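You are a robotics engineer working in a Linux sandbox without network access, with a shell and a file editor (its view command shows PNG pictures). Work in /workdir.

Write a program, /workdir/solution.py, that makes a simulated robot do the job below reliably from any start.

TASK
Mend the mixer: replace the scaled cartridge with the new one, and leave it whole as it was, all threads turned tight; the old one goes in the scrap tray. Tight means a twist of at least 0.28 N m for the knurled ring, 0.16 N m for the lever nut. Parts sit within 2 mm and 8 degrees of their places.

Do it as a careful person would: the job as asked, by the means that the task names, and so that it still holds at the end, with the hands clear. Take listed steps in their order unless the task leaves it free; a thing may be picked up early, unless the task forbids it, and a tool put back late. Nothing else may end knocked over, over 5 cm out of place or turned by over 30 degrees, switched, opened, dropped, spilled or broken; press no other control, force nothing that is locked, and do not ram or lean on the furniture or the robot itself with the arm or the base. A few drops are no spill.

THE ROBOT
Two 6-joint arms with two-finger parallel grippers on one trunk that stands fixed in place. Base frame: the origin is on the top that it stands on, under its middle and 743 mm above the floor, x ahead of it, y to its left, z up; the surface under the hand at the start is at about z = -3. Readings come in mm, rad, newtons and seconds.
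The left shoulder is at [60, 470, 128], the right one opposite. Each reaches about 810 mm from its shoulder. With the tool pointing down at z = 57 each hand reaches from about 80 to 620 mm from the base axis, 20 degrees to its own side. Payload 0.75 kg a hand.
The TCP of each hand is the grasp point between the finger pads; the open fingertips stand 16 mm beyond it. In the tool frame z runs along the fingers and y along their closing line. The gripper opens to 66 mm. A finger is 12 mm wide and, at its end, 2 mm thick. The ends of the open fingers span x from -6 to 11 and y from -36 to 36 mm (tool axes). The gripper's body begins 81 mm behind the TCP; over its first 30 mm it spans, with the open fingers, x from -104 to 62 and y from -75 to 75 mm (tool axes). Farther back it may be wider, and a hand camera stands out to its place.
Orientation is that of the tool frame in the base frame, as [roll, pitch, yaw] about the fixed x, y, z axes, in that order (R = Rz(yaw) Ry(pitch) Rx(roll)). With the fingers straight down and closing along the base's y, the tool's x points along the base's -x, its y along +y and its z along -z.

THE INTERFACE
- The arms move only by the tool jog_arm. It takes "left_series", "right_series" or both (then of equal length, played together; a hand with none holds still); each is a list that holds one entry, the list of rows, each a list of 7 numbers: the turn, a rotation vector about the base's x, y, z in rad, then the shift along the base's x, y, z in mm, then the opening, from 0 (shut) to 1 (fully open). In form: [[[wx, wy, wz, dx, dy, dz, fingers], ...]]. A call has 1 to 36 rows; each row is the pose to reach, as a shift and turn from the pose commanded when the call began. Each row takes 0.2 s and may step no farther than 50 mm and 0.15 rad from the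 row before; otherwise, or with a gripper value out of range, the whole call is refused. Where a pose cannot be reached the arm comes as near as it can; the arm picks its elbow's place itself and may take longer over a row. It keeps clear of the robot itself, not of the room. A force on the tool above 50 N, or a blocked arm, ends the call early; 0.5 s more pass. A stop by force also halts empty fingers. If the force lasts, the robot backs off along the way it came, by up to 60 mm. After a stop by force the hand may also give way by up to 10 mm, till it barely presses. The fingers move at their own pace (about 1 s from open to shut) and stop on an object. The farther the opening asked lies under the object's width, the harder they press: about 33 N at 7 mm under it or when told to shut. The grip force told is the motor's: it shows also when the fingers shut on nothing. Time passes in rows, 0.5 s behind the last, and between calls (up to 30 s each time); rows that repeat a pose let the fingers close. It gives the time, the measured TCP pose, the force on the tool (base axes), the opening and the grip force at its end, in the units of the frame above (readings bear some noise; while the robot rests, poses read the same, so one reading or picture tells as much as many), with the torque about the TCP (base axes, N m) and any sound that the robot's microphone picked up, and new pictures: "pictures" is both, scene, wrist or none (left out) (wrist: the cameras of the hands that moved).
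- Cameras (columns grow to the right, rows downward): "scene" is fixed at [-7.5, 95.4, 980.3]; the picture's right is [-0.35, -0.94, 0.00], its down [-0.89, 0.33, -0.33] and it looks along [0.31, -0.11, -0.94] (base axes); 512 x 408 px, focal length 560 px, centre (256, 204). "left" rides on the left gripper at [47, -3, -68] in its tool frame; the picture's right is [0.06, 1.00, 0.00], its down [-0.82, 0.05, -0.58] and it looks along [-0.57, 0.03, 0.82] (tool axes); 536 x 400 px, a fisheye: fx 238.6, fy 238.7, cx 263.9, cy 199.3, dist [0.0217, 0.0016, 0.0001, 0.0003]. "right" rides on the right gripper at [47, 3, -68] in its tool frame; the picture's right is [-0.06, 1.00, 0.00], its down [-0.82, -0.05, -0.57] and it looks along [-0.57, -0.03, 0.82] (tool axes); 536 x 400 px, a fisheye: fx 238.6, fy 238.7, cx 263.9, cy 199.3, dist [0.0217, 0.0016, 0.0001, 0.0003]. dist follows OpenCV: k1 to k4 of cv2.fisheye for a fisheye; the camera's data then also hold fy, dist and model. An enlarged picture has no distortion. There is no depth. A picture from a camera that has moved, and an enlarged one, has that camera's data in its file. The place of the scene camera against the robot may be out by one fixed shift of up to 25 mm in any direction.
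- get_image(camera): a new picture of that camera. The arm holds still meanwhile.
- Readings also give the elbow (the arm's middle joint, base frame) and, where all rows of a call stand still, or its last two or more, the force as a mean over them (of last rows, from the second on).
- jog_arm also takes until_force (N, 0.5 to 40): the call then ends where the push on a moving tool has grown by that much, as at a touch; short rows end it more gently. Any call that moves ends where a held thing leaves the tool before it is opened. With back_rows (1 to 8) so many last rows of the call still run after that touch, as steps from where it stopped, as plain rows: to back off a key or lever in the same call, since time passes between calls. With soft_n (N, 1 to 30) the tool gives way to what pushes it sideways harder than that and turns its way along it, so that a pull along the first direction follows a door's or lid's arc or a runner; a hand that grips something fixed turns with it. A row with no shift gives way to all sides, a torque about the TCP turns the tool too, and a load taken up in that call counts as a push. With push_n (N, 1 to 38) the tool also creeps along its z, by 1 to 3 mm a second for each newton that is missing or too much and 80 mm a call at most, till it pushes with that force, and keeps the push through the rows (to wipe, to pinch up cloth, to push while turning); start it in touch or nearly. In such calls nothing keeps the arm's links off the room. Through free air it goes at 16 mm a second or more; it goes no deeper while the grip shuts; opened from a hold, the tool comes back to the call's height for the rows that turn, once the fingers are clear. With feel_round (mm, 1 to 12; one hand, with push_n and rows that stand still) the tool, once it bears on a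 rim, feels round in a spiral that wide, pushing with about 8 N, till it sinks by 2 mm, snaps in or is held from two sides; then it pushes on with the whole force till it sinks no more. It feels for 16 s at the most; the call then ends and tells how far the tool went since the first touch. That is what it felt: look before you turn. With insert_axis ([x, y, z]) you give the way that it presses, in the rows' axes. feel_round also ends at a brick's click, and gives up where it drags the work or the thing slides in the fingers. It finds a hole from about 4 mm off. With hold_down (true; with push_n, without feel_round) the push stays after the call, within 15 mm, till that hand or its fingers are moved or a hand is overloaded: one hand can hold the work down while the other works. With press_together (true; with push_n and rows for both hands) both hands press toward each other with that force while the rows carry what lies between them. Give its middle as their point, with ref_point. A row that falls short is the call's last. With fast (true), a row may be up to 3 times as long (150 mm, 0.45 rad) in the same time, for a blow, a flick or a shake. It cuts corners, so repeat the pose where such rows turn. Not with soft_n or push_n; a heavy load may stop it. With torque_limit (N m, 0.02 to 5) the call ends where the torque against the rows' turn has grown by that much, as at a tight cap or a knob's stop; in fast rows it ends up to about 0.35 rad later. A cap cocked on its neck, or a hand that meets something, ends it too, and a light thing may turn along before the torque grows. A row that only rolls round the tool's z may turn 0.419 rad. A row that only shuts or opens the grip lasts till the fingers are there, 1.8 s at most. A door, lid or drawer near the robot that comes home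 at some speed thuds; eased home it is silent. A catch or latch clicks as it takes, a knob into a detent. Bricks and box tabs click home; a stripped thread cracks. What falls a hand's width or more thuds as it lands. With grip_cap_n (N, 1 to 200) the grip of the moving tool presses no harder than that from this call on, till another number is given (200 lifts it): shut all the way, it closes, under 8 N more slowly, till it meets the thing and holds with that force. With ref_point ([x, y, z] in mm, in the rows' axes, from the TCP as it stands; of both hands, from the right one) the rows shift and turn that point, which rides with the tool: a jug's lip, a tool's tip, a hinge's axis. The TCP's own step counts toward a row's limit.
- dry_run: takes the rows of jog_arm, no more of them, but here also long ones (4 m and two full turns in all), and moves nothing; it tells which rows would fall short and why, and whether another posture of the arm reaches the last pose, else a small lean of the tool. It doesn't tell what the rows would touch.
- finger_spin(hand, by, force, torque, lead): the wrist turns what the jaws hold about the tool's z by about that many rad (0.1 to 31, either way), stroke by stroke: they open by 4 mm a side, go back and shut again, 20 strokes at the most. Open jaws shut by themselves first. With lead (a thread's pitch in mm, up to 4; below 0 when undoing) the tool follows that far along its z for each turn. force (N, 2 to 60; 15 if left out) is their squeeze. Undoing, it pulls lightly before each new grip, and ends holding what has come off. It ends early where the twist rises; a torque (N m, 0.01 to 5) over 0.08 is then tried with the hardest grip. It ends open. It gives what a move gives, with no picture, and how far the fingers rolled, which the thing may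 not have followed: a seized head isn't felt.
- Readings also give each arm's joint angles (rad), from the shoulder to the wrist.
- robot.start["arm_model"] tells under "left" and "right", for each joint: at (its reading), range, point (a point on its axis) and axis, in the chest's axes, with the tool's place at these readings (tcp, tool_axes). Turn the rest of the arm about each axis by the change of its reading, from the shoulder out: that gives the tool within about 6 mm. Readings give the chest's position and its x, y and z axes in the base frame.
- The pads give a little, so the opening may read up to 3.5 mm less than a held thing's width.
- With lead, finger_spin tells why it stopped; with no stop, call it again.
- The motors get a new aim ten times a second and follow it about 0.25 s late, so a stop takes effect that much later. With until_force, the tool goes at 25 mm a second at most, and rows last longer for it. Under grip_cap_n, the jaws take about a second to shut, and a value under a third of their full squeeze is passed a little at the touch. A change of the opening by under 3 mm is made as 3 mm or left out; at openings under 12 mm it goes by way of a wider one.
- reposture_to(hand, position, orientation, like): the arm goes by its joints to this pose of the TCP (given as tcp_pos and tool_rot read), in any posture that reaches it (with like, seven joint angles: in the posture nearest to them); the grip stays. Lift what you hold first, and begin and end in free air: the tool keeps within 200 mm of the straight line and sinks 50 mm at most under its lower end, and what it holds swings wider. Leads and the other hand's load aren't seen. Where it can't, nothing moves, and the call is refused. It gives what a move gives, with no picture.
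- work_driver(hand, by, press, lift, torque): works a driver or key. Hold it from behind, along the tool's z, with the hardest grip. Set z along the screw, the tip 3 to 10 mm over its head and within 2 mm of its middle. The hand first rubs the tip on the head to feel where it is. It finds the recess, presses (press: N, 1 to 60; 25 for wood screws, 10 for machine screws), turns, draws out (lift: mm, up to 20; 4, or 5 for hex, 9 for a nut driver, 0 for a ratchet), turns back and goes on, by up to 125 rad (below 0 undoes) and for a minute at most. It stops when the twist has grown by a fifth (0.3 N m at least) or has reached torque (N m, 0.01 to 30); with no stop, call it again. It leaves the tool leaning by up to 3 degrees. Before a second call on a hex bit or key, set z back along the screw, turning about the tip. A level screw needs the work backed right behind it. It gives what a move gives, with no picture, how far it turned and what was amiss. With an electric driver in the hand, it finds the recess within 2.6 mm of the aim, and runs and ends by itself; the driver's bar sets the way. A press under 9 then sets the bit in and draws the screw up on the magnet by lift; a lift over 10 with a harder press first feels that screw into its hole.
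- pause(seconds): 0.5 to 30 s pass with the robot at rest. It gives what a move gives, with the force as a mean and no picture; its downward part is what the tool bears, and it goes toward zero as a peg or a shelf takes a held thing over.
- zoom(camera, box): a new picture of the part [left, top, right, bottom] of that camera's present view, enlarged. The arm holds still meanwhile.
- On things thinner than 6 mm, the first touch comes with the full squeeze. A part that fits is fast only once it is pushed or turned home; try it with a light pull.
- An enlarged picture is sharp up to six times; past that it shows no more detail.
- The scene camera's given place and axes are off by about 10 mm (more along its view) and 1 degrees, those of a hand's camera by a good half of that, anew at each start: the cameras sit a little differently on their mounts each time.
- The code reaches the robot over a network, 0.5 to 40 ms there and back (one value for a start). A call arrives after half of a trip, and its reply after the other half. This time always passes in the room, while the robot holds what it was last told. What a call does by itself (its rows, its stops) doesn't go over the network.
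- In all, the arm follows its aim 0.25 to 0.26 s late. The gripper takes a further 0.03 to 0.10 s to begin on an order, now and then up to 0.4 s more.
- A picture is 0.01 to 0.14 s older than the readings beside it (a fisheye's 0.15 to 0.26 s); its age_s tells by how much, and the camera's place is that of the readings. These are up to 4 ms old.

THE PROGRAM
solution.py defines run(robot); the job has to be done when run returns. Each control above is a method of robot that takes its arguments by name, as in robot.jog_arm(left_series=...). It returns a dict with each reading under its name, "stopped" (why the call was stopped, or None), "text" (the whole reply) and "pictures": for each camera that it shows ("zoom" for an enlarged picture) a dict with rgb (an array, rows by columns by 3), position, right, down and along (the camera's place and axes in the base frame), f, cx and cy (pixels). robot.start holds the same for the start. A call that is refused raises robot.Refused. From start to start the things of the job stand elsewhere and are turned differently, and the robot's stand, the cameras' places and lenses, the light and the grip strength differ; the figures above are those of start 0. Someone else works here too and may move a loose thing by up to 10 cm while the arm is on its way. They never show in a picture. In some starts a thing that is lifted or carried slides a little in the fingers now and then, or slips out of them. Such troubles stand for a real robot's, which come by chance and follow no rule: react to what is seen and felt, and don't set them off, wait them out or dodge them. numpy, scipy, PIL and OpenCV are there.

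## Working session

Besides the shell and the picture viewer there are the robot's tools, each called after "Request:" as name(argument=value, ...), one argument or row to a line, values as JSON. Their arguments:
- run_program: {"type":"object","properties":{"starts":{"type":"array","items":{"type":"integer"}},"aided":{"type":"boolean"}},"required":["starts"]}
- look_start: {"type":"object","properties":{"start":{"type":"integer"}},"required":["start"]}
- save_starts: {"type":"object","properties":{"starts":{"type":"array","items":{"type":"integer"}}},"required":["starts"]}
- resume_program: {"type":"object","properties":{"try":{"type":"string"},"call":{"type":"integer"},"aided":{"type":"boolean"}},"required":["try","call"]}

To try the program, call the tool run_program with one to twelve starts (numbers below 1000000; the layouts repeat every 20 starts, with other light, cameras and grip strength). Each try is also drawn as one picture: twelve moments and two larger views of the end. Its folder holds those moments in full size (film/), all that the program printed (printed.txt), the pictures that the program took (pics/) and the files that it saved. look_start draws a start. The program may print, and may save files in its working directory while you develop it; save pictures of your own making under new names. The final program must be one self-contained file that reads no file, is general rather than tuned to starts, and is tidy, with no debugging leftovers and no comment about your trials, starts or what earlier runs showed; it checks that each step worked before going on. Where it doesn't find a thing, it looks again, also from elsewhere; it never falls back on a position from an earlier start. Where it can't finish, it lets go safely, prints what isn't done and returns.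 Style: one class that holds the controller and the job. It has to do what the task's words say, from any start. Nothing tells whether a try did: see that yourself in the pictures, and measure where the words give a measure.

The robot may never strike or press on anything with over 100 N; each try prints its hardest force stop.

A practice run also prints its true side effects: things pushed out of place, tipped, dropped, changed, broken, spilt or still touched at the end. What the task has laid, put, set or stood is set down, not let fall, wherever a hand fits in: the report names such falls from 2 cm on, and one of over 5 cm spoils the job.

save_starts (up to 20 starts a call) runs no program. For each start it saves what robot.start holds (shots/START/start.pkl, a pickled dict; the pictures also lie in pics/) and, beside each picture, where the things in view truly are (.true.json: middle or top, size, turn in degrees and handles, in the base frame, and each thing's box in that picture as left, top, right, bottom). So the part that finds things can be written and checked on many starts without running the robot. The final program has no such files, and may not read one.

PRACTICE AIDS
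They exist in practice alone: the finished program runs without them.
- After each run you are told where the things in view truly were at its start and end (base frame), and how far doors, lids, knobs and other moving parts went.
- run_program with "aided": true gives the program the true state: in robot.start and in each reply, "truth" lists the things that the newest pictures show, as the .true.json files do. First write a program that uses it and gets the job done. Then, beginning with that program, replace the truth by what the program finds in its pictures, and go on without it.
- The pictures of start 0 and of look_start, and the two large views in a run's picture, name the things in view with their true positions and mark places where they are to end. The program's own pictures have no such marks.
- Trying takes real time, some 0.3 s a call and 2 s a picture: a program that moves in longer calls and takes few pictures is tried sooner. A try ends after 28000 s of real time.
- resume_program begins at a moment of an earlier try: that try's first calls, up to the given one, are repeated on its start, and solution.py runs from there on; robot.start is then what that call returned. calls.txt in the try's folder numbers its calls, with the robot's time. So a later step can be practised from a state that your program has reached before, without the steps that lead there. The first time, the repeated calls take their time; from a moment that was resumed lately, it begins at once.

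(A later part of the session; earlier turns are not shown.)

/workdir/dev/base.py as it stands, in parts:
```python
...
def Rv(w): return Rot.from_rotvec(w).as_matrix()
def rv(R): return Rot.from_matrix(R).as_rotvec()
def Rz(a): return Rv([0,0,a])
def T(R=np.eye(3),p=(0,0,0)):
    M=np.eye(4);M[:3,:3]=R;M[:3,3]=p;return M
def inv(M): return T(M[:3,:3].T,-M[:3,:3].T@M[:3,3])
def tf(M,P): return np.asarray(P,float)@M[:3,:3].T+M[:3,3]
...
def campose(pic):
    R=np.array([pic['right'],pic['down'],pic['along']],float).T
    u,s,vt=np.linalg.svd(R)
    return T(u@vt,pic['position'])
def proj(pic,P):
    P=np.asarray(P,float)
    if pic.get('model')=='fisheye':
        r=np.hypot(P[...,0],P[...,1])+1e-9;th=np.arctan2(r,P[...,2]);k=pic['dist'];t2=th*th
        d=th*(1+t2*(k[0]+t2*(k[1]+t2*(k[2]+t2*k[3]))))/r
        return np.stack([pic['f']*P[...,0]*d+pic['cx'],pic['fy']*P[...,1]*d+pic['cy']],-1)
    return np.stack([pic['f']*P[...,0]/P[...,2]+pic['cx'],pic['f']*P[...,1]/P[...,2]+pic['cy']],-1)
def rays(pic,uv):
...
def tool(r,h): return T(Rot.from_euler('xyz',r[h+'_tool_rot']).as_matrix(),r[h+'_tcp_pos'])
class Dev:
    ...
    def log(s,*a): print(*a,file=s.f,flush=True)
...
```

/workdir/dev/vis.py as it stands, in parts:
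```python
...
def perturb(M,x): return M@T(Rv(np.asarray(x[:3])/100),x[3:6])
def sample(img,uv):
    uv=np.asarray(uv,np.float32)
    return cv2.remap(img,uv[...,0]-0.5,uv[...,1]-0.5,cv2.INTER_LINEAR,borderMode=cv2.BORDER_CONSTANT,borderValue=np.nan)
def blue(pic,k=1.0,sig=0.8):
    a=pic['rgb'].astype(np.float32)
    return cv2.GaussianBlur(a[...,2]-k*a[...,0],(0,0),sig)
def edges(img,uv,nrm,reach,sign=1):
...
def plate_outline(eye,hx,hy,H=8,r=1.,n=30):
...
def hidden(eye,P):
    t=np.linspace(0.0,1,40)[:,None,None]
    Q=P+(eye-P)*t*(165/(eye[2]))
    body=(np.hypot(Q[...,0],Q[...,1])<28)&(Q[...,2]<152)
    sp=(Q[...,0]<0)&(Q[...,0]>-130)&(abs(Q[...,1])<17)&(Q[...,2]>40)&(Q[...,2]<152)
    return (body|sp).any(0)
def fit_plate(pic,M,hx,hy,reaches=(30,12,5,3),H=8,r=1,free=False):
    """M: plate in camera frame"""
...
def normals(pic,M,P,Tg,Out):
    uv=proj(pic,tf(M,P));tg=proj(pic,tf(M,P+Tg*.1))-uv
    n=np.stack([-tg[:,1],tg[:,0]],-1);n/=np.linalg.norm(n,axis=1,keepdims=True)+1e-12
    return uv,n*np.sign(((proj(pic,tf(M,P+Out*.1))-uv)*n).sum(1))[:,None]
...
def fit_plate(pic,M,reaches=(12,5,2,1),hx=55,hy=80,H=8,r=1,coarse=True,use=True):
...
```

View /workdir/m.png

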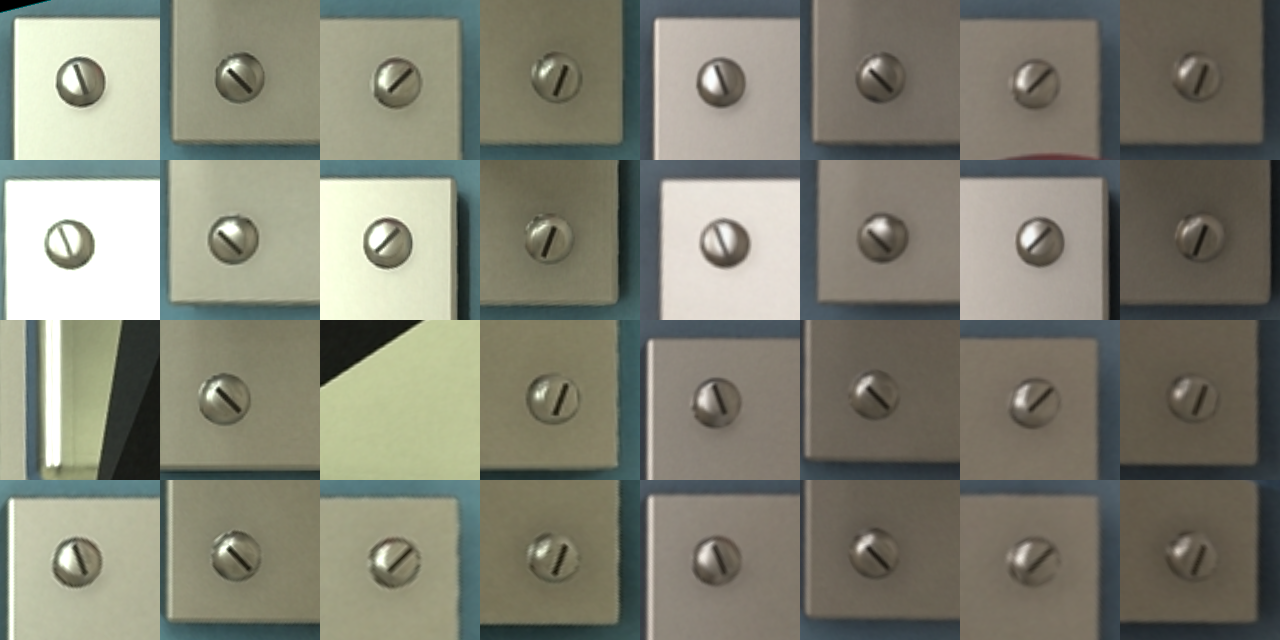

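```bash
cd /workdir/dev; cat >> vis.py <<'E'

def ring(r,z,n=48):
    a=np.arange(n)*2*np.pi/n;O=np.stack([np.cos(a),np.sin(a),0*a],-1)
    return O*r+[0,0,z],np.cross([0,0,1],O),O
def absedges(pic,uv,n,reach):
    a=cv2.GaussianBlur(pic['rgb'].astype(np.float32),(0,0),.8)
    s=np.arange(-reach,reach+.01,.5)
    prof=sample(a,uv[:,None]+n[:,None]*s[None,:,None])
    g=np.linalg.norm(prof[:,2:]-prof[:,:-2],axis=-1);bad=np.isnan(g).any(1);g=np.nan_to_num(g)
    i=np.clip(g.argmax(1),1,g.shape[1]-2);k=np.arange(len(g))
    a,b,c=g[k,i-1],g[k,i],g[k,i+1]
    return s[i+1]+.5*np.clip(.5*(a-c)/np.minimum(a-2*b+c,-1e-6),-1,1),np.where(bad,0,b)
def find_disc(pic,M,r=8,z=162,span=12):
    g=cv2.GaussianBlur(pic['rgb'].astype(np.float32).mean(2),(0,0),1)
    gx=cv2.Sobel(g,-1,1,0)/8;gy=cv2.Sobel(g,-1,0,1)/8
    best=(0,)
    for rr in r*np.array([.94,.97,1,1.03,1.06]):
        P,Tg,O=ring(rr,z);uv,n=normals(pic,M,P,Tg,O)
        s=np.arange(-span,span,.25);S=np.stack([*np.meshgrid(s,s),np.zeros((len(s),)*2)],-1).reshape(-1,1,3)
        u=proj(pic,tf(M,S+P));a=sample(gx,u);b=sample(gy,u)
        sc=np.nan_to_num((a*n[:,0]+b*n[:,1])**2/(a*a+b*b+4)).mean(1)
        if sc.max()>best[0]: best=(sc.max(),rr,S[sc.argmax(),0])
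    P,Tg,O=ring(best[1],z);uv,n=normals(pic,M,P+best[2],Tg,O)
    off,st=absedges(pic,uv,n,3)
    return best,uv+n*off[:,None],n,O
E
cat > t3.py <<'E'
from vis import *
out={}
for run,W,e in (('004_start0',T(Rz(np.radians(-3)),[282,57,-3]),[-3.3,2.2,2.5]),('004_start6',T(Rz(np.radians(7)),[235,126,-2]),[-.6,-1.5,-2.2])):
  data=pickle.load(open(f'../runs/{run}/data.pkl','rb'));out[run]=[];ims=[]
  for j,d in enumerate(data[:34]):
    pic=d['zoom'];C=campose(pic);C[:3,:3]=Rv(-np.radians(e))@C[:3,:3];M0=inv(C)@W
    M,res,(P,D,q,n,S)=fit_plate(pic,M0,(4,2,1),coarse=False,use=False)
    # put the disc where the plate's bearing says
    v0=M0[:3,3]/np.linalg.norm(M0[:3,3]);v1=M[:3,3]/np.linalg.norm(M[:3,3]);M1=T(Rv(np.cross(v0,v1)))@M0
    b,q2,n2,O=find_disc(pic,M1)
    if b[0]>.7 and len(P)>50:
      out[run].append(dict(j=j,M=M1,P=P,D=D,q=q,n=n,q2=q2,n2=n2,O=O,pic={k:v for k,v in pic.items() if k!='rgb'},r=d['r'],cmd=d['cmd'],W=W))
      print(j,round(b[0],2),round(b[1],2),b[2][:2],end=' | ')
pickle.dump(out,open('fits.pkl','wb'))
E
python3 t3.py; cat > t4.py <<'E'
from vis import *
from scipy.sparse import lil_matrix
out=pickle.load(open('fits.pkl','rb'));F=[f for r in out for f in out[r]]
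def one(f,g,x):
    hx,H,r,rd,hy=g[0],g[1],g[2],g[3],g[4]
    M=perturb(f['M'],x);pic=f['pic'];sc=pic['f']/np.linalg.norm(M[:3,3])
    Pm,Dm=plate_outline(inv(M)[:3,3],hx,hy,H,r,1)
    P=f['P'].copy()
    for p,d in zip(Pm,Dm):
        k=(f['D']@d)>.5;ax=0 if d[0] else 1;P[k,ax]=p[ax];P[k,2]=p[2]
    a=((proj(pic,tf(M,P))-f['q'])*f['n']).sum(1)/sc
    b=((proj(pic,tf(M,f['O']*rd+[0,0,162.]))-f['q2'])*f['n2']).sum(1)/sc
    return np.r_[a,b]
def res(x): return np.concatenate([one(f,x[:5],x[5+6*i:11+6*i]) for i,f in enumerate(F)])
x=np.r_[55,8,1,8,80,np.zeros(6*len(F))]
S=lil_matrix((len(res(x)),len(x)));o=0
for i,f in enumerate(F):
    n=len(one(f,x[:5],np.zeros(6)));S[o:o+n,:5]=1;S[o:o+n,5+6*i:11+6*i]=1;o+=n
for fs in(2,.5,.15):
    s=least_squares(res,x,jac_sparsity=S,loss='soft_l1' if fs>1 else 'cauchy',f_scale=fs,max_nfev=40,x_scale='jac');x=s.x;print(x[:5],np.median(abs(s.fun)))
for i,f in enumerate(F):
    f['Mfit']=M=perturb(f['M'],x[5+6*i:11+6*i]);C=f['W']@inv(M);C0=campose(f['pic'])
    print(f['j'],'pos err',C[:3,3]-C0[:3,3],'rot err',np.degrees(rv(C[:3,:3]@C0[:3,:3].T)),np.median(abs(one(f,x[:5],x[5+6*i:11+6*i]))).round(2))
pickle.dump(out,open('fits2.pkl','wb'))
E
python3 t4.py
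```

```text
0 0.99 7.52 [-0.75 -1.25] | 1 0.8 7.52 [-2.75  0.25] | 5 0.96 7.52 [3.  5.5] | 8 0.99 7.52 [-0.75 -1.25] | 10 0.99 7.52 [ 1.25 -0.75] | 11 0.98 7.52 [-4.    2.75] | 12 0.99 7.52 [ 4.   -1.75] | 15 0.97 7.52 [-3.5  -0.75] | 17 0.95 7.52 [-3.25 -1.25] | 19 0.95 7.52 [-5.75 -0.75] | 23 0.93 7.52 [-1.   -0.25] | Traceback (most recent call last):
  File "/workdir/dev/t3.py", line 10, in <module>
    b,q2,n2,O=find_disc(pic,M1)
              ~~~~~~~~~^^^^^^^^
  File "/workdir/dev/vis.py", line 138, in find_disc
    P,Tg,O=ring(best[1],z);uv,n=normals(pic,M,P+best[2],Tg,O)
                ~~~~^^^
IndexError: tuple index out of range
Traceback (most recent call last):
  File "/workdir/dev/t4.py", line 16, in <module>
    S=lil_matrix((len(res(x)),len(x)));o=0
                      ~~~^^^
  File "/workdir/dev/t4.py", line 14, in res
    def res(x): return np.concatenate([one(f,x[:5],x[5+6*i:11+6*i]) for i,f in enumerate(F)])
                                       ~~~^^^^^^^^^^^^^^^^^^^^^^^^^
  File "/workdir/dev/t4.py", line 12, in one
    b=((proj(pic,tf(M,f['O']*rd+[0,0,162.]))-f['q2'])*f['n2']).sum(1)/sc
                      ~^^^^^
KeyError: 'O'
```

```bash
cd /workdir/dev; sed -i 's/def find_disc(pic,M,r=8,/def find_disc(pic,M,r=7.5,/; s/    best=(0,)\n    for rr/XX/' vis.py; python3 - <<'E'
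s=open('vis.py').read()
s=s.replace("    best=(0,)\n    for rr","    best=(-1,)\n    for rr")
open('vis.py','w').write(s)
E
sed -i 's/      print(j,round.*//' t3.py; sed -i 's/np.r_\[55,8,1,8,80/np.r_[55,8,1,7.5,80/' t4.py; python3 t3.py; python3 t4.py
```

```text
[53.22 19.06  9.53  7.12 77.51] 0.14304311043007756
[53.24 19.26  9.53  7.1  77.49] 0.11214029039152576
[53.25 19.29  9.45  7.09 77.48] 0.08380185952513461
0 pos err [ 4.3   2.31 -5.39] rot err [ 3.13 -1.73 -2.66] 0.06
1 pos err [ 5.86 -1.78 -4.02] rot err [ 3.21 -2.15 -2.64] 0.07
5 pos err [-10.44  -6.68  -8.28] rot err [ 4.52 -3.76 -4.47] 0.72
8 pos err [ 4.07  1.94 -5.58] rot err [ 3.13 -1.74 -2.68] 0.06
10 pos err [ 2.06  6.18 -7.07] rot err [ 2.57 -1.72 -2.96] 0.03
11 pos err [ 6.49 -1.28 -2.05] rot err [ 2.53 -1.71 -2.44] 0.26
12 pos err [ -0.2    5.36 -10.07] rot err [ 2.92 -1.81 -2.22] 0.06
15 pos err [ 7.08 -0.06 -0.21] rot err [ 2.79 -1.5  -2.92] 0.17
17 pos err [ 9.18  0.67 -3.04] rot err [ 3.12 -1.14 -2.85] 0.08
19 pos err [13.38  0.13 -0.92] rot err [ 2.62 -0.79 -2.3 ] 0.13
23 pos err [ 3.66 -2.07 -6.96] rot err [ 3.48 -1.51 -2.36] 0.08
27 pos err [ 7.35 -5.24 -5.44] rot err [ 3.34 -0.89 -3.18] 0.09
29 pos err [ 8.33 -3.83 -3.05] rot err [ 3.4  -1.71 -2.47] 0.08
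30 pos err [16.22 -5.31 -2.83] rot err [ 3.55 -0.7  -2.05] 0.09
31 pos err [ 4.77  0.98 -4.73] rot err [ 3.21 -1.78 -2.78] 0.05
33 pos err [ 5.02 -5.32 -5.5 ] rot err [ 3.57 -1.84 -2.49] 0.15
0 pos err [ 2.66  7.89 -6.58] rot err [-0.21  2.49  2.2 ] 0.06
1 pos err [ 6.41  4.43 -7.44] rot err [0.25 2.27 2.22] 0.13
2 pos err [ 7.07  1.73 -6.42] rot err [0.04 2.22 2.11] 0.15
4 pos err [ 0.34 -8.65 -8.67] rot err [1.71 1.94 0.67] 0.32
5 pos err [-2.74 -7.72 -0.55] rot err [2.3  1.05 2.13] 0.96
7 pos err [ 6.72 -0.06 -8.35] rot err [0.56 2.09 2.14] 0.12
8 pos err [ 2.63  8.09 -6.03] rot err [-0.23  2.46  2.27] 0.06
11 pos err [ 6.25  2.67 -7.72] rot err [0.11 2.16 2.17] 0.07
14 pos err [ 3.11  9.51 -7.24] rot err [-0.22  2.51  1.6 ] 0.1
15 pos err [ 5.21  8.11 -5.14] rot err [-0.02  2.5   2.28] 0.08
23 pos err [-2.3   7.45 -8.8 ] rot err [-0.36  1.74  1.84] 0.06
29 pos err [  4.97   2.85 -10.57] rot err [0.17 2.33 1.96] 0.09
30 pos err [ 9.16  7.25 -7.95] rot err [0.24 2.71 1.65] 0.08
32 pos err [ 0.95  5.32 -6.07] rot err [-0.08  2.32  2.18] 0.06
33 pos err [ 3.02  7.4  -7.78] rot err [-0.02  2.    1.84] 0.07
```

```bash
cd /workdir/dev; cat > t3.py <<'E'
from vis import *
from scipy.sparse import lil_matrix
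F=[]
for run,W,e in (('004_start0',T(Rz(np.radians(-3)),[282,57,-3]),[-3.3,2.2,2.5]),('004_start6',T(Rz(np.radians(7)),[235,126,-2]),[-.6,-1.5,-2.2])):
  data=pickle.load(open(f'../runs/{run}/data.pkl','rb'))
  for j,d in enumerate(data[:34]):
    pic=d['zoom'];C=campose(pic);C[:3,:3]=Rv(-np.radians(e))@C[:3,:3];M0=inv(C)@W
    M,res,(P,D,q,n,S)=fit_plate(pic,M0,(4,2,1),coarse=True,use=False)
    v0=M0[:3,3]/np.linalg.norm(M0[:3,3]);v1=M[:3,3]/np.linalg.norm(M[:3,3]);M1=T(Rv(np.cross(v0,v1)))@M0
    b,q2,n2,O=find_disc(pic,M1)
    if b[0]>.85 and len(P)>50:
      F.append(dict(j=j,M=M1,P=P,D=D,q=q,n=n,q2=q2,n2=n2,O=O,pic=pic,r=d['r'],cmd=d['cmd'],W=W,run=run))
def one(f,g,x):
    hx,H,rd,zd=g[:4];hy=80;r=1
    M=perturb(f['M'],x);pic=f['pic'];sc=pic['f']/np.linalg.norm(M[:3,3])
    Pm,Dm=plate_outline(inv(M)[:3,3],hx,hy,H,r,1)
    P=f['P'].copy()
    for p,d in zip(Pm,Dm):
        k=(f['D']@d)>.5;ax=0 if d[0] else 1;P[k,ax]=p[ax];P[k,2]=p[2]
    a=((proj(pic,tf(M,P))-f['q'])*f['n']).sum(1)/sc
    b=((proj(pic,tf(M,f['O']*rd+[0,0,zd]))-f['q2'])*f['n2']).sum(1)/sc
    return np.r_[a,b]
g=np.array([55,8,7.5,162.])
for it in range(3):
  for f in F:
    x=np.zeros(6)
    for fs in (3,1,.3): x=least_squares(lambda x:one(f,g,x),x,loss='cauchy',f_scale=fs).x
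    M=f['M']=perturb(f['M'],x);pic=f['pic'];eye=inv(M)[:3,3];scale=pic['f']/np.linalg.norm(M[:3,3])
    P,D=plate_outline(eye,g[0],80,g[1],1);k=~hidden(eye,P);P=P[k];D=D[k]
    ins=sample(pic['rgb'].astype(np.float32),proj(pic,tf(M,P-5*D))[None])[0];kk=np.nanmedian(ins[:,2]/(ins[:,0]+1))
    uv,n=normals(pic,M,P,np.cross(D,[0,0,1]),D);off,st=edges(blue(pic,kk),uv,n,3*scale)
    k=st>0.3*np.percentile(st,70);f.update(P=P[k],n=n[k],q=uv[k]+n[k]*off[k,None],D=D[k])
  def res(x): return np.concatenate([one(f,x[:4],x[4+6*i:10+6*i]) for i,f in enumerate(F)])
  x=np.r_[g,np.zeros(6*len(F))]
  S=lil_matrix((len(res(x)),len(x)));o=0
  for i,f in enumerate(F):
    n=len(one(f,g,np.zeros(6)));S[o:o+n,:4]=1;S[o:o+n,4+6*i:10+6*i]=1;o+=n
  s=least_squares(res,x,jac_sparsity=S,loss='cauchy',f_scale=.3,max_nfev=40,x_scale='jac');x=s.x;g=x[:4];print(g,np.median(abs(s.fun)))
  for i,f in enumerate(F): f['M']=perturb(f['M'],x[4+6*i:10+6*i])
ims=[]
for i,f in enumerate(F):
    M=f['M'];C=f['W']@inv(M);C0=campose(f['pic']);r=one(f,g,np.zeros(6));n=len(f['P'])
    print(f['j'],'pos',(C[:3,3]-C0[:3,3]).round(1),'rot',np.degrees(rv(C[:3,:3]@C0[:3,:3].T)),[np.median(r[:n][f['D']@d>.5]).round(2).item() if (f['D']@d>.5).any() else None for d in np.array([[1,0,0],[-1,0,0],[0,1,0],[0,-1,0]])],np.median(r[n:]).round(2))
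pickle.dump(F,open('fits2.pkl','wb'))
E
python3 t3.py
```

```text
[ 55.03   8.53   7.41 161.92] 0.07276733803339447
[ 55.03   8.59   7.4  161.87] 0.07178161563896376
[ 55.03   8.62   7.4  161.83] 0.07078342420884158
0 pos [ 1.9  2.3 -0.6] rot [ 3.13 -1.92 -2.65] [0.03, -0.01, 0.01, 0.02] -0.01
2 pos [ 4.5 -3.5  3.1] rot [ 2.8  -2.46 -2.72] [-0.79, -0.01, 0.02, 0.19] 0.01
3 pos [ 3.6 -6.   2.8] rot [ 2.44 -1.67 -2.66] [-0.03, -2.21, 0.05, 0.07] -0.03
4 pos [-1.6 -6.3  2.4] rot [ 2.23 -2.2  -2.61] [0.05, 0.45, -0.04, -0.03] 0.03
5 pos [-3.5 -4.   0.4] rot [ 2.3  -1.84 -2.59] [-0.85, 0.15, -0.06, -0.02] -0.03
6 pos [-1.2 -6.3  2.3] rot [ 2.23 -2.2  -2.57] [0.04, 0.34, -0.01, -0.04] 0.01
7 pos [ 4.9 -4.   2.2] rot [ 2.93 -2.32 -2.96] [-0.16, -0.21, 0.06, 0.51] 0.1
8 pos [ 1.7  2.  -0.8] rot [ 3.13 -1.92 -2.67] [0.13, 0.02, 0.01, 0.01] -0.05
9 pos [-1.4  2.1 -1.7] rot [ 2.91 -1.63 -2.64] [-0.02, -0.02, 0.02, -0.01] -0.01
10 pos [-0.8  3.6 -2.8] rot [ 2.74 -1.94 -2.94] [0.01, 0.01, None, 0.0] -0.0
11 pos [ 4.9 -0.5  0.7] rot [ 2.85 -1.98 -2.51] [0.04, 0.03, 0.02, None] -0.03
12 pos [-1.3  4.1 -3.4] rot [ 3.   -1.61 -2.18] [-0.02, -0.02, 0.02, 0.02] -0.07
15 pos [5.  0.7 1.8] rot [ 3.04 -1.85 -2.87] [-0.0, -0.01, 0.01, None] 0.01
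17 pos [4.6 1.8 2.1] rot [ 3.05 -1.43 -2.67] [0.85, 0.1, -0.04, -0.02] 0.01
19 pos [6.3 1.  3.5] rot [ 2.59 -1.76 -2.35] [1.04, 2.46, -0.06, -0.07] 0.04
23 pos [ 2.   0.5 -0.3] rot [ 3.37 -1.6  -2.37] [0.18, 0.06, -0.07, -0.01] -0.05
27 pos [ 3.8 -0.3  4. ] rot [ 4.61 -1.31 -3.21] [-1.13, -0.12, 0.02, None] 0.09
29 pos [ 6.1 -2.5  1.4] rot [ 3.78 -2.11 -2.45] [-0.03, -0.03, 0.02, None] 0.04
30 pos [8.9 1.6 5.8] rot [ 2.9  -1.2  -2.35] [2.72, 0.08, -1.27, -0.02] -0.07
31 pos [2.5 1.9 0. ] rot [ 3.16 -1.96 -2.79] [0.09, 0.03, -0.01, 0.0] -0.03
33 pos [ 3.9 -1.3  0.8] rot [ 3.08 -1.92 -2.42] [-0.01, -0.01, 0.12, None] 0.03
0 pos [ 0.2  7.9 -1.4] rot [-0.2  2.3  2.2] [0.13, 0.04, -0.01, -0.0] -0.03
1 pos [ 4.5  6.2 -2.3] rot [0.13 2.15 2.27] [-0.15, -0.11, 0.02, 0.01] 0.08
2 pos [ 6.6  1.5 -4.2] rot [0.51 1.95 2.1 ] [-0.16, -0.2, -0.01, None] 0.17
3 pos [ 5.7 -1.3 -4.3] rot [0.01 2.06 2.18] [-0.01, -2.05, 0.02, 0.04] 0.02
4 pos [ 0.4 -3.3 -4.3] rot [-0.29  1.23  2.16] [0.03, 0.64, -0.02, -0.04] 0.05
5 pos [-1.8 -1.4 -4.1] rot [-0.61  2.2   2.11] [0.04, -2.61, 0.1, 0.04] -0.08
6 pos [ 0.7 -3.1 -4.4] rot [-0.27  1.22  2.2 ] [0.03, 0.45, -0.02, -0.04] 0.05
7 pos [ 6.5  1.7 -4.3] rot [0.54 1.97 2.13] [-0.1, -0.21, 0.09, 1.37] 0.19
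8 pos [ 0.2  8.  -1.2] rot [-0.21  2.27  2.25] [0.16, 0.04, -0.01, 0.0] -0.02
9 pos [-3.4  6.  -1.6] rot [-0.54  2.15  2.18] [-0.11, -0.06, 0.06, 0.02] -0.01
10 pos [-1.6  7.7 -0.9] rot [-0.36  2.5   2.05] [0.01, 0.0, None, -0.0] 0.01
11 pos [ 3.1  6.8 -1.8] rot [-0.21  1.95  2.18] [-0.01, -0.03, 0.06, None] 0.01
12 pos [-0.5 12.3 -1.6] rot [-0.31  2.23  1.14] [0.02, -0.0, None, 0.0] -0.01
14 pos [-0.3  8.4  0.4] rot [-0.16  2.35  1.58] [0.32, 0.09, -0.03, -0.04] -0.09
22 pos [-2.6  4.5 -2.5] rot [-0.85  2.42  2.02] [0.02, -0.02, -0.0, None] 0.02
23 pos [-2.1  7.5 -1.8] rot [-0.4   2.13  1.87] [-0.15, -0.08, 0.05, 0.04] -0.07
24 pos [-1.3  8.1 -0.7] rot [-0.45  2.3   2.08] [0.2, 0.08, -0.02, None] -0.14
29 pos [ 3.1  5.7 -3.3] rot [0.04 2.25 1.85] [0.07, 0.03, -0.03, -0.01] -0.03
30 pos [ 4.6  8.3 -0.5] rot [0.16 2.74 1.65] [0.97, 0.17, -0.0, -0.01] -0.01
31 pos [-0.3  9.4 -1.3] rot [-0.16  2.19  2.03] [0.02, -0.04, 0.03, 0.02] -0.01
32 pos [-1.   6.6 -0.7] rot [-0.15  2.2   2.17] [0.01, 0.02, 0.01, 0.01] -0.03
33 pos [ 2.4  7.9 -1.4] rot [-0.05  2.    1.88] [-0.31, -0.17, 0.06, 0.07] -0.01
```

```bash
cd /workdir/dev; cat > t5.py <<'E'
from vis import *
F=pickle.load(open('fits2.pkl','rb'))
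for f,dd in ((F[3],[1,0,0]),(F[2],[-1,0,0]),(F[0],[0,1,0]),(F[24],[-1,0,0]),(F[25],[1,0,0]),(F[21],[0,-1,0])):
    pic=f['pic'];M=f['M'];P,D=plate_outline(inv(M)[:3,3],55,80,8.5,1);k=~hidden(inv(M)[:3,3],P)&(D@dd>.5);P=P[k];D=D[k]
    s=np.arange(-3,4.1,.5)
    pr=np.nanmedian(sample(pic['rgb'].astype(np.float32),proj(pic,tf(M,P[:,None]+D[:,None]*s[None,:,None]))),0)
    print(f['j'],dd,inv(M)[:3,3]);print(pr[:,[0,2]].T.round().astype(int));print((100*np.log((pr[:,2]+3)/(pr[:,0]+3))).round().astype(int))
E
python3 t5.py
```

```text
4 [1, 0, 0] [ 46.61  -1.46 285.15]
[[136 135 134 137 134  97  93  49  17  20  24  27  41  54  56]
 [118 117 117 119 115  80  81  47  20  26  30  36  54  75  78]]
[-14 -14 -14 -14 -15 -19 -14  -4  15  22  19  25  26  30  32]
3 [-1, 0, 0] [ 35.61  33.05 286.85]
[[156 158 160 161 161 161 161 163 149 102  63  60  62  62  63]
 [138 140 141 142 143 143 142 145 136  99  69  77  83  85  86]]
[-12 -12 -12 -12 -12 -12 -12 -11  -8  -3   8  24  28  30  31]
0 [0, 1, 0] [-45.15  -1.62 275.82]
[[105 105 104 105  96  82  59  43  46  46  48  50  51  52  54]
 [ 86  85  85  86  78  71  61  58  67  69  71  74  76  78  80]]
[-20 -20 -19 -19 -19 -13   3  28  36  38  38  37  37  38  37]
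3 [-1, 0, 0] [ 36.83  35.99 278.76]
[[134 135 134 135 136 137 136 135 116  76  55  53  53  53  54]
 [119 119 119 119 120 120 120 120 106  74  60  62  65  66  68]]
[-12 -12 -12 -12 -12 -12 -13 -12  -9  -4   8  16  20  21  22]
4 [1, 0, 0] [ 48.46   1.35 277.95]
[[102 102 102 103  98  78  73  42  14  15  17  20  28  38  41]
 [ 88  88  88  89  83  64  64  38  16  18  20  25  35  48  52]]
[-15 -14 -15 -15 -15 -18 -14  -8  11  15  17  19  20  22  24]
0 [0, -1, 0] [-47.32   6.2  286.45]
[[117 117 118 118 112  87  62  56  57  57  57  58  59  60  61]
 [103 103 104 104 100  82  67  69  72  73  74  75  76  77  78]]
[-12 -12 -12 -12 -11  -6   8  20  23  24  24  25  24  24  24]
```

```bash
cd /workdir/dev; python3 - <<'E'
s=open('vis.py').read()
s=s.replace("    return cv2.GaussianBlur(a[...,2]-k*a[...,0],(0,0),sig)","    a=cv2.GaussianBlur(a,(0,0),sig)\n    return (a[...,2]-a[...,0])/(a[...,2]+a[...,0]+12)")
s+='''
def fk(model,q):
    R=np.eye(3);p=np.zeros(3)
    for a,pt,d in zip(model['axis'],model['point'],np.asarray(q)-model['at']):
        a=np.array(a);n=np.linalg.norm(a)
        if n<.5: continue
        Q=Rv(a/n*d);pt=np.array(pt);p=p+R@(pt-Q@pt);R=R@Q
    u,_,vt=np.linalg.svd(np.array(model['tool_axes']).T)
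    return T(R@u@vt,R@model['tcp']+p+[0,0,128])
'''
open('vis.py','w').write(s)
E
python3 t3.py | awk 'NR<4 || NR%4==0'; cat > t6.py <<'E'
from vis import *
F=pickle.load(open('fits2.pkl','rb'))
for run,st in(('004_start0',0),('004_start6',6)):
    s0=pickle.load(open(f'../shots/{st}/start.pkl','rb'));model=s0['arm_model']['left']
    G=[f for f in F if f['run']==run]
    mount=inv(tool(s0,'left'))@campose(s0['pictures']['left'])
    print('mount',mount[:3,3], 'fk err',max(np.linalg.norm(fk(model,f['r']['left_joint angles'])[:3,3]-f['r']['left_tcp_pos']) for f in G))
    def res(x,show=False):
        o=[]
        for f in G:
            q=np.array(f['r']['left_joint angles']);dq=np.insert(x[:6],2,0)/57.3
            C=tool(f['r'],'left')@inv(fk(model,q))@fk(model,q+dq)@perturb(mount,x[6:12])
            W=f['W']@T(Rz(x[15]/57.3),x[12:15]);e=inv(W)@C@f['M']
            top=tf(e,[0,0,162])-[0,0,162]
            o+=[e[:3,3],top[:2],[rv(e[:3,:3])[2]*100]]
            if show: print(f['j'],e[:3,3].round(1),top[:2].round(1),np.degrees(rv(e[:3,:3])).round(1))
        return np.concatenate(o+[x[:6]/10,x[6:9]/5,x[9:12]/20,x[12:16]*2])
    s=least_squares(res,np.zeros(16),loss='soft_l1');print('dq',s.x[:6],'mount',s.x[6:9]*.573,s.x[9:12],'W',s.x[12:]);res(s.x,True)
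E
python3 t6.py
```

```text
[ 55.11   8.35   7.4  161.88] 0.06008262689885466
[ 55.12   8.4    7.4  161.83] 0.0582615520700225
[ 55.12   8.44   7.4  161.79] 0.05784194239698212
0 pos [ 2.1  2.4 -0.7] rot [ 3.1  -1.85 -2.69] [0.37, 0.03, -0.01, -0.02] -0.01
5 pos [-3.  -3.6 -0. ] rot [ 2.21 -1.63 -2.48] [-0.04, -0.11, 0.06, 0.01] -0.0
9 pos [-1.3  2.1 -1.6] rot [ 2.9  -1.55 -2.59] [0.11, 0.06, -0.03, -0.01] -0.02
15 pos [4.9 1.1 2.2] rot [ 3.01 -1.82 -2.93] [0.06, 0.04, -0.0, None] -0.05
27 pos [4.2 0.2 4. ] rot [ 4.5  -1.14 -3.24] [-0.55, -0.12, -0.02, None] 0.05
33 pos [ 3.9 -1.1  1.4] rot [ 3.09 -1.91 -2.41] [0.01, 0.02, -0.01, None] -0.01
3 pos [ 4.7 -1.6 -4.5] rot [0.05 1.61 2.12] [-0.07, -0.39, 0.03, 0.03] 0.08
7 pos [ 6.1  2.8 -3.6] rot [0.21 1.87 2.15] [-0.05, -0.12, -0.0, 0.27] 0.09
11 pos [ 3.7  5.9 -0.8] rot [0.24 2.1  2.01] [-0.01, -0.01, -0.02, None] 0.02
23 pos [-2.   7.5 -1.7] rot [-0.43  2.18  1.87] [-0.03, 0.0, 0.01, 0.01] -0.07
31 pos [-0.1  9.4 -1.3] rot [-0.2   2.27  2.11] [0.06, 0.02, -0.0, 0.01] -0.02
mount [ 47.69  -3.75 -68.24] fk err 0.8440582847535386
dq [ 0.88  1.27 -1.75 -2.98  1.91 -1.66] mount [0.09 0.43 0.43] [ 2.08  2.17 -0.61] W [-0.06  0.04  0.07  0.31]
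0 [-0. -0.  0.] [ 0.1 -0.3] [ 0.1  0.  -0. ]
2 [ 0.1  0.2 -0.1] [ 0.1 -0.1] [ 0.1  0.  -0. ]
3 [ 0.  -0.2  0.1] [ 0.1 -0.2] [-0.   0.  -0.1]
4 [-0.1  0.  -0.3] [-0.1 -0. ] [ 0.  -0.  -0.1]
5 [-0.4  0.   0.2] [-0.1 -0.2] [ 0.1  0.1 -0.2]
6 [-0.   0.1 -0.1] [-0.2  0.1] [ 0. -0. -0.]
7 [0.2 0.2 0.1] [ 0.3 -0.1] [ 0.1  0.  -0.1]
8 [ 0.2  0.2 -0.1] [ 0.2 -0.1] [ 0.1 -0.  -0. ]
9 [-0.3  0.5 -0.3] [-0.1  0.2] [ 0.1  0.  -0. ]
10 [ 0.2 -0.1 -0.9] [ 0.1 -0.7] [ 0.2 -0.  -0.2]
11 [-1.   0.9  0. ] [-0.7  0.6] [ 0.1  0.1 -0. ]
12 [ 1.4 -2.1 -0.3] [ 1.1 -1.8] [-0.1 -0.1  0.4]
15 [ 0.3  0.2 -0.5] [-0.1 -0.2] [ 0.1 -0.2  0.1]
17 [0.2 0.  0.3] [-1.1 -0.3] [ 0.1 -0.4  0.2]
19 [ 0.6  0.4 -0.2] [-1.5 -0.3] [ 0.3 -0.7  0.1]
23 [-0.6  0.5  0.5] [-0.1  0.7] [-0.1  0.2  0. ]
27 [ 0.6 -2.4  1.3] [1.  0.5] [-1.   0.1  0.3]
29 [-0.1 -0.6  0.8] [-0.   0.2] [-0.3  0.  -0.1]
30 [0.4 0.4 0.8] [-1.6 -0. ] [ 0.1 -0.7  0.2]
31 [-0.1 -0.1 -0.3] [ 0.1 -0.3] [ 0.1  0.  -0. ]
33 [-0.4  0.8 -0.3] [0.  0.7] [ 0.   0.1 -0. ]
mount [ 47.7   -3.64 -68.42] fk err 0.9282310774858048
dq [-0.9   0.04  0.3   1.86  0.3   1.15] mount [ 0.4   0.24 -0.09] [7.19 0.03 1.54] W [ 0.07 -0.27  0.1   0.11]
0 [ 0.1  0.3 -0.1] [0.2 0.2] [ 0.  0. -0.]
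1 [-0.1  0.5  0.4] [0.  0.2] [ 0.1  0.1 -0.1]
2 [-0.3  0.1  0.3] [-0.1  0.1] [0.  0.1 0. ]
3 [-0.1  0.1  0.3] [ 0.  -0.2] [0.1 0.  0. ]
4 [-0.2 -0.  -0.1] [-0.1 -0.4] [ 0.1  0.  -0. ]
5 [-0.3 -0.2  0.1] [-0.2 -0.5] [ 0.1  0.  -0.3]
6 [ 0.  -0.1 -0. ] [ 0.1 -0.2] [ 0.  0. -0.]
7 [-0.   0.3  0.2] [0.3 0.2] [ 0.1  0.1 -0. ]
8 [-0.1 -0.2 -0.3] [-0.1 -0.3] [ 0.  0. -0.]
9 [-0.1  0.2 -0.1] [-0.1 -0.1] [ 0.1 -0.  -0.1]
10 [ 0.1 -0.4 -0.8] [-0.  -0.6] [ 0.1 -0.1  0. ]
11 [-0.3  0.5 -0.1] [-0.2  0.8] [-0.1  0.  -0. ]
12 [ 0.1 -2.   0.6] [ 0.6 -2.9] [0.3 0.2 0.3]
14 [ 2.2  0.4 -0.1] [1.4 0. ] [ 0.1 -0.3  0.1]
22 [ 0.1  0.2 -0. ] [-0.4  1.9] [-0.6 -0.2  0.1]
23 [-0.5 -0.   0.4] [0.2 0. ] [-0.   0.2  0. ]
24 [ 0.3  0.4 -1.3] [ 0. -0.] [ 0.1 -0.1  0. ]
29 [-0.2 -0.1  0.5] [0.  0.1] [-0.1  0.1 -0.1]
30 [0.5 0.  0.1] [-0.8 -0.1] [ 0.  -0.5 -0. ]
31 [-0.3 -1.3 -0.3] [ 0.3 -1.4] [ 0.1  0.2 -0. ]
32 [-0.1  0.2 -0. ] [-0.   0.6] [-0.1  0.   0. ]
33 [-0.3  0.   0.3] [ 0.4 -0.2] [0.1 0.2 0. ]
```

```bash
cd /workdir/dev; cat >> vis.py <<'E'
J6=[0,1,3,4,5,6]
def ik(model,M,q):
    q=np.array(q,float)
    for _ in range(12):
        A=fk(model,q);e=np.r_[M[:3,3]-A[:3,3],200*rv(M[:3,:3]@A[:3,:3].T)]
        if np.linalg.norm(e)<1e-3: break
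        J=[]
        for j in J6:
            d=q.copy();d[j]+=1e-4;B=fk(model,d);J.append(np.r_[B[:3,3]-A[:3,3],200*rv(B[:3,:3]@A[:3,:3].T)]/1e-4)
        q[J6]+=np.linalg.lstsq(np.array(J).T,e,rcond=None)[0]
    return q
E
cat > t7.py <<'E'
from vis import *
for run,st in(('004_start0',0),('004_start6',6)):
    s0=pickle.load(open(f'../shots/{st}/start.pkl','rb'));model=s0['arm_model']['left']
    data=pickle.load(open(f'../runs/{run}/data.pkl','rb'));last=np.array(s0['left_joint angles']);E=[];D=[]
    for d in data[:34]:
        q=ik(model,tool(d['r'],'left'),d['r']['left_joint angles']);qc=ik(model,d['cmd']['left'],q)
        E.append((qc-q)[J6]*1000);D.append((qc-last)[J6]*1000);last=qc
    E=np.array(E);D=np.array(D)
    for j in range(6):
        p=E[D[:,j]>30,j];n=E[D[:,j]<-30,j]
        print(run,j,'up',len(p),p.mean().round(1) if len(p) else '',p.std().round(1) if len(p) else '','down',len(n),n.mean().round(1) if len(n) else '',n.std().round(1) if len(n) else '', 'still',E[abs(D[:,j])<30,j].round()[:12])
import json
for s in range(20):
    for c in ['scene','left','right']:
        t=[t for t in json.load(open(f'../shots/{s}/pics/000_{c}.true.json'))['things'] if t['name']=='scrap tray']
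        if t:
            p=t[0].get('top') or t[0]['centre'];print(s,p[:2],t[0]['yaw'],round(np.hypot(p[0]-60,p[1]-470)),end=' | ');break
    else: print(s,'none',end=' | ')
E
python3 t7.py
```

```text
004_start0 0 up 8 15.7 10.9 down 12 38.8 25.6 still [ 1.  2.  8.  8.  1. -3. -4.  9.  2. -3. -3. 14.]
004_start0 1 up 12 587.1 1164.0 down 11 147.0 54.5 still [ -7.  -7.  -7. -12. -21. -22. -21. -24.  -7.  -7. 225.]
004_start0 2 up 13 -193.1 102.7 down 11 -1201.3 2444.2 still [ -15.    8.   21.   34.   38.   36.   24.  -15.  -15. -194.]
004_start0 3 up 11 62.6 98.8 down 10 12.3 16.1 still [ -1. -11. -22. -13.   1.  13.   5. -21.   2.  14.  38.   8.]
004_start0 4 up 11 481.1 1221.0 down 13 1.8 48.1 still [  3. -26. -42. -55. -50. -55. -32.   9.  -3. -38.]
004_start0 5 up 13 233.1 251.4 down 19 153.7 134.2 still [310. 283.]
004_start6 0 up 9 1.4 9.3 down 12 2.0 4.9 still [ 1.  4.  7.  4. -4. -1.  7. -4. -6. -4. -5.  9.]
004_start6 1 up 13 39.2 11.5 down 11 20.5 11.2 still [ 12.   9.  -1.  -9. -15. -15. -16. -17. -11. -12.]
004_start6 2 up 12 -23.7 15.6 down 10 -61.9 21.2 still [ -2.   2.  11.  18.  18.  19.   9.  -1.  -0.  -7. -38. -62.]
004_start6 3 up 11 14.0 4.0 down 10 5.2 5.5 still [  7.  -7. -13. -16.  -7.   7.   1. -17.   5.  12.  11.  12.]
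004_start6 4 up 12 0.1 11.8 down 10 -11.2 8.9 still [ -0. -15. -30. -37. -37. -40. -15.  -2. -11.   8. -12. -18.]
004_start6 5 up 15 30.1 21.3 down 17 25.2 24.7 still [53. 49.]
0 [331.0, -168.0] -111.0 693 | 1 [163.0, -92.0] 79.0 571 | 2 [277.0, -187.0] -95.0 692 | 3 [277.0, -203.0] -127.0 707 | 4 [216.0, -124.0] -97.0 614 | 5 [459.0, -159.0] -158.0 745 | 6 [335.0, -112.0] -92.0 644 | 7 [317.0, -156.0] -92.0 677 | 8 [274.0, -217.0] -106.0 720 | 9 [343.0, -46.0] -94.0 589 | 10 [148.0, -37.0] 92.0 515 | 11 [405.0, -164.0] -90.0 722 | 12 [339.0, -132.0] -102.0 664 | 13 [348.0, -108.0] -65.0 646 | 14 [272.0, -109.0] -49.0 617 | 15 [388.0, -49.0] 7.0 614 | 16 [123.0, -163.0] 96.0 636 | 17 [432.0, -88.0] -86.0 671 | 18 [283.0, -221.0] -77.0 726 | 19 [158.0, -83.0] -150.0 562 | 
```

```bash
cd /workdir/dev; cat > t8.py <<'E'
from vis import *
ims=[]
for run in('004_start0','004_start6'):
    data=pickle.load(open(f'../runs/{run}/data.pkl','rb'))
    for d in data[34:37]:
        print(d['r']['left_finger_gap'],d['zoom']['f'],d['zoom']['cx'],d['zoom']['cy'])
        ims.append((255*(d['zoom']['rgb']/255.)**.55).astype(np.uint8))
cv2.imwrite('../m.png',np.vstack([np.hstack(ims[:3]),np.hstack(ims[3:])])[...,::-1])
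E
python3 t8.py
```

```text
65.9 581.6 279.6 347.6
39.9 581.6 279.6 347.6
19.9 581.6 279.6 347.6
66.0 581.6 279.6 347.6
40.1 581.6 279.6 347.6
19.9 581.6 279.6 347.6
```

View /workdir/m.png

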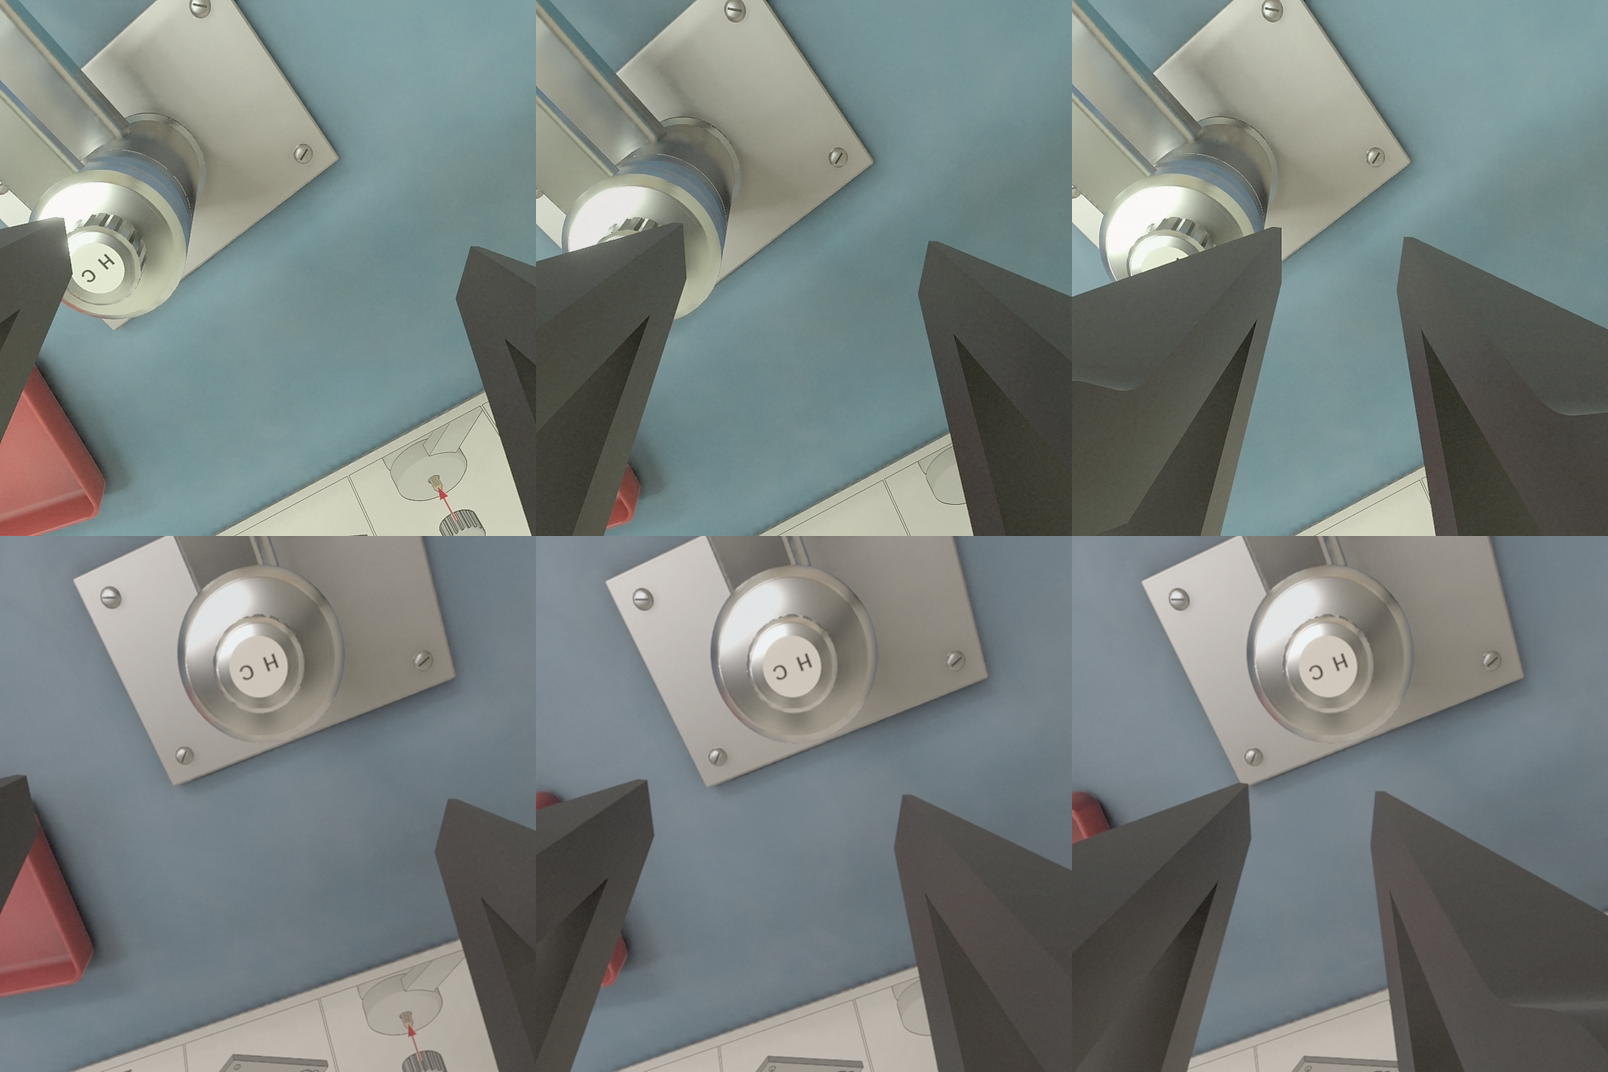

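```bash
cd /workdir/dev; cat > t8.py <<'E'
from vis import *
cal={'004_start0':(0,[0.09,0.43,0.43],[2.08,2.17,-0.61]),'004_start6':(6,[.4,.24,-.09],[7.19,.03,1.54])}
Z=[];mounts=[]
for i,(run,(st,w,t)) in enumerate(cal.items()):
    s0=pickle.load(open(f'../shots/{st}/start.pkl','rb'))
    m=perturb(inv(tool(s0,'left'))@campose(s0['pictures']['left']),np.r_[np.array(w)/.573,t]);mounts.append(m);print(m[:3,3])
    for d in pickle.load(open(f'../runs/{run}/data.pkl','rb'))[34:37]: Z.append((i,d['r']['left_finger_gap'],d['zoom']))
m=mounts[0];pic=Z[1][2]
for uv,y in (((146,224),-20),((150,277),-20),((76,500),-20),((136,224),-22),((392,241),20),((382,293),20),((435,520),20),((0,262),-35),((535,303),35)):
    v=m[:3,:3]@rays(pic,uv);print(m[:3,3]+v*(y-m[1,3])/v[1])
def poly(g,gap,s):
    h=gap/2+g[9]
    return np.array([[g[0],h+12,g[1]],[g[2],h+g[3],g[4]],[g[2],h,g[4]],[g[5],h,g[6]],[g[7],h+g[8],-20]])*[1,s,1]
def pts(g,gap,s):
    V=poly(g,gap,s);P=[];Tg=[]
    for a,b,n in zip(V[:-1],V[1:],(14,2,8,16)):
        t=np.linspace(0,1,n+2)[1:-1,None] if n>2 else np.array([[.4],[.6]]);P.append(a+(b-a)*t);Tg+=[(b-a)/np.linalg.norm(b-a)]*n
    return np.concatenate(P),np.array(Tg)
x=np.r_[16,-12,5,1.8,16,-5,16,-12,0,0,np.zeros(12)]
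for reach in(40,25,12,6,3,3):
    obs=[];ims=[]
    for i,gap,pic in Z:
        M=inv(perturb(mounts[i],x[10+6*i:16+6*i]));g=cv2.GaussianBlur(pic['rgb'].astype(np.float32).mean(2),(0,0),.8);im=pic['rgb'].copy()
        for s in(-1,1):
            P,Tg=pts(x,gap,s);uv=proj(pic,tf(M,P));tg=proj(pic,tf(M,P+Tg*.1))-uv;n=-s*np.stack([-tg[:,1],tg[:,0]],-1)*-1;n/=np.linalg.norm(n,axis=1,keepdims=True)
            off,st=edges(np.minimum(g,70) if reach>5 else g,uv,n,reach);k=st>2;obs.append((i,gap,pic,s,k,uv+n*off[:,None],n))
            for a,b in zip(uv,uv+n*off[:,None]): cv2.circle(im,tuple(map(int,a)),2,(0,255,0),-1);cv2.circle(im,tuple(map(int,b)),1,(255,0,0),-1)
        ims.append(im)
    def res(x):
        o=[]
        for i,gap,pic,s,k,q,n in obs:
            M=inv(perturb(mounts[i],x[10+6*i:16+6*i]));o.append(((proj(pic,tf(M,pts(x,gap,s)[0]))-q)*n).sum(1)[k])
        for i in(0,1):
            e=perturb(mounts[i],x[10+6*i:16+6*i])@inv(mounts[i]);w=rv(e[:3,:3])*57.3
            o+=[w*[5,5,.5],e[:3,3]*[3,3,.2]]
        return np.concatenate(o+[[(x[4]-16)*3]])
    s=least_squares(res,x,loss='soft_l1',f_scale=max(.5,reach/6));x=s.x;print(x,np.median(abs(s.fun)))
print(s.fun[-13:])
cv2.imwrite('../m.png',cv2.resize(np.vstack([np.hstack(ims[:3]),np.hstack(ims[3:])])[...,::-1],None,fx=.7,fy=.7,interpolation=cv2.INTER_AREA))
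E
python3 t8.py
```

```text
[ 46.4   -1.59 -69.98]
[ 47.22   3.59 -67.17]
[  7.96 -20.    17.97]
[ -1.59 -20.    17.9 ]
[ -3.66 -20.   -28.34]
[  7.09 -22.    19.73]
[ 7.15 20.   18.09]
[-2.83 20.   18.41]
[ -7.39  20.   -26.46]
[ 10.34 -35.    -1.86]
[ 9.23 35.   -3.97]
[ 12.93 -11.17   6.97   1.55  16.03  -2.76  13.11 -16.1    3.66   0.05  -0.4    1.06  -1.06  -0.82   1.24  -2.05   0.38   0.46  -0.    -0.53   1.18  -1.54] 0.49183762200114156
[ 12.74  -8.51   7.65   1.7   15.97  -2.41  17.23 -16.51   4.01  -0.06   0.01   0.7   -1.12  -0.48   0.77  -0.74   0.    -0.08   0.11  -0.06   0.03  -0.42] 0.42109392899770864
[ 12.11  -6.92   7.71   1.6   16.03  -2.43  16.7  -15.73   3.74  -0.05   0.02   1.23  -1.24  -1.     0.81  -0.85  -0.04   0.22   0.11  -0.31  -0.07  -0.28] 0.26115610664079086
[ 11.96  -6.7    7.7    1.56  16.02  -2.45  16.27 -15.66   3.73  -0.06  -0.04   1.34  -1.33  -1.12   0.87  -1.04   0.01   0.4    0.16  -0.47   0.01  -0.33] 0.23887531561151068
[ 12.05  -6.95   7.7    1.55  15.99  -2.43  16.19 -15.62   3.67  -0.07   0.04   1.3   -1.54  -1.09   1.06  -1.25  -0.06   0.29   0.11  -0.36  -0.03  -0.3 ] 0.1856252220476145
[ 12.05  -6.91   7.7    1.54  16.01  -2.42  16.2  -15.64   3.68  -0.07   0.05   1.3   -1.54  -1.09   1.05  -1.23  -0.07   0.3    0.11  -0.37  -0.05  -0.28] 0.1833120193827837
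[-0.51  0.13 -0.57 -0.44 -0.13 -0.32 -0.91 -0.14 -0.02  0.44 -0.4  -0.04  0.02]
```

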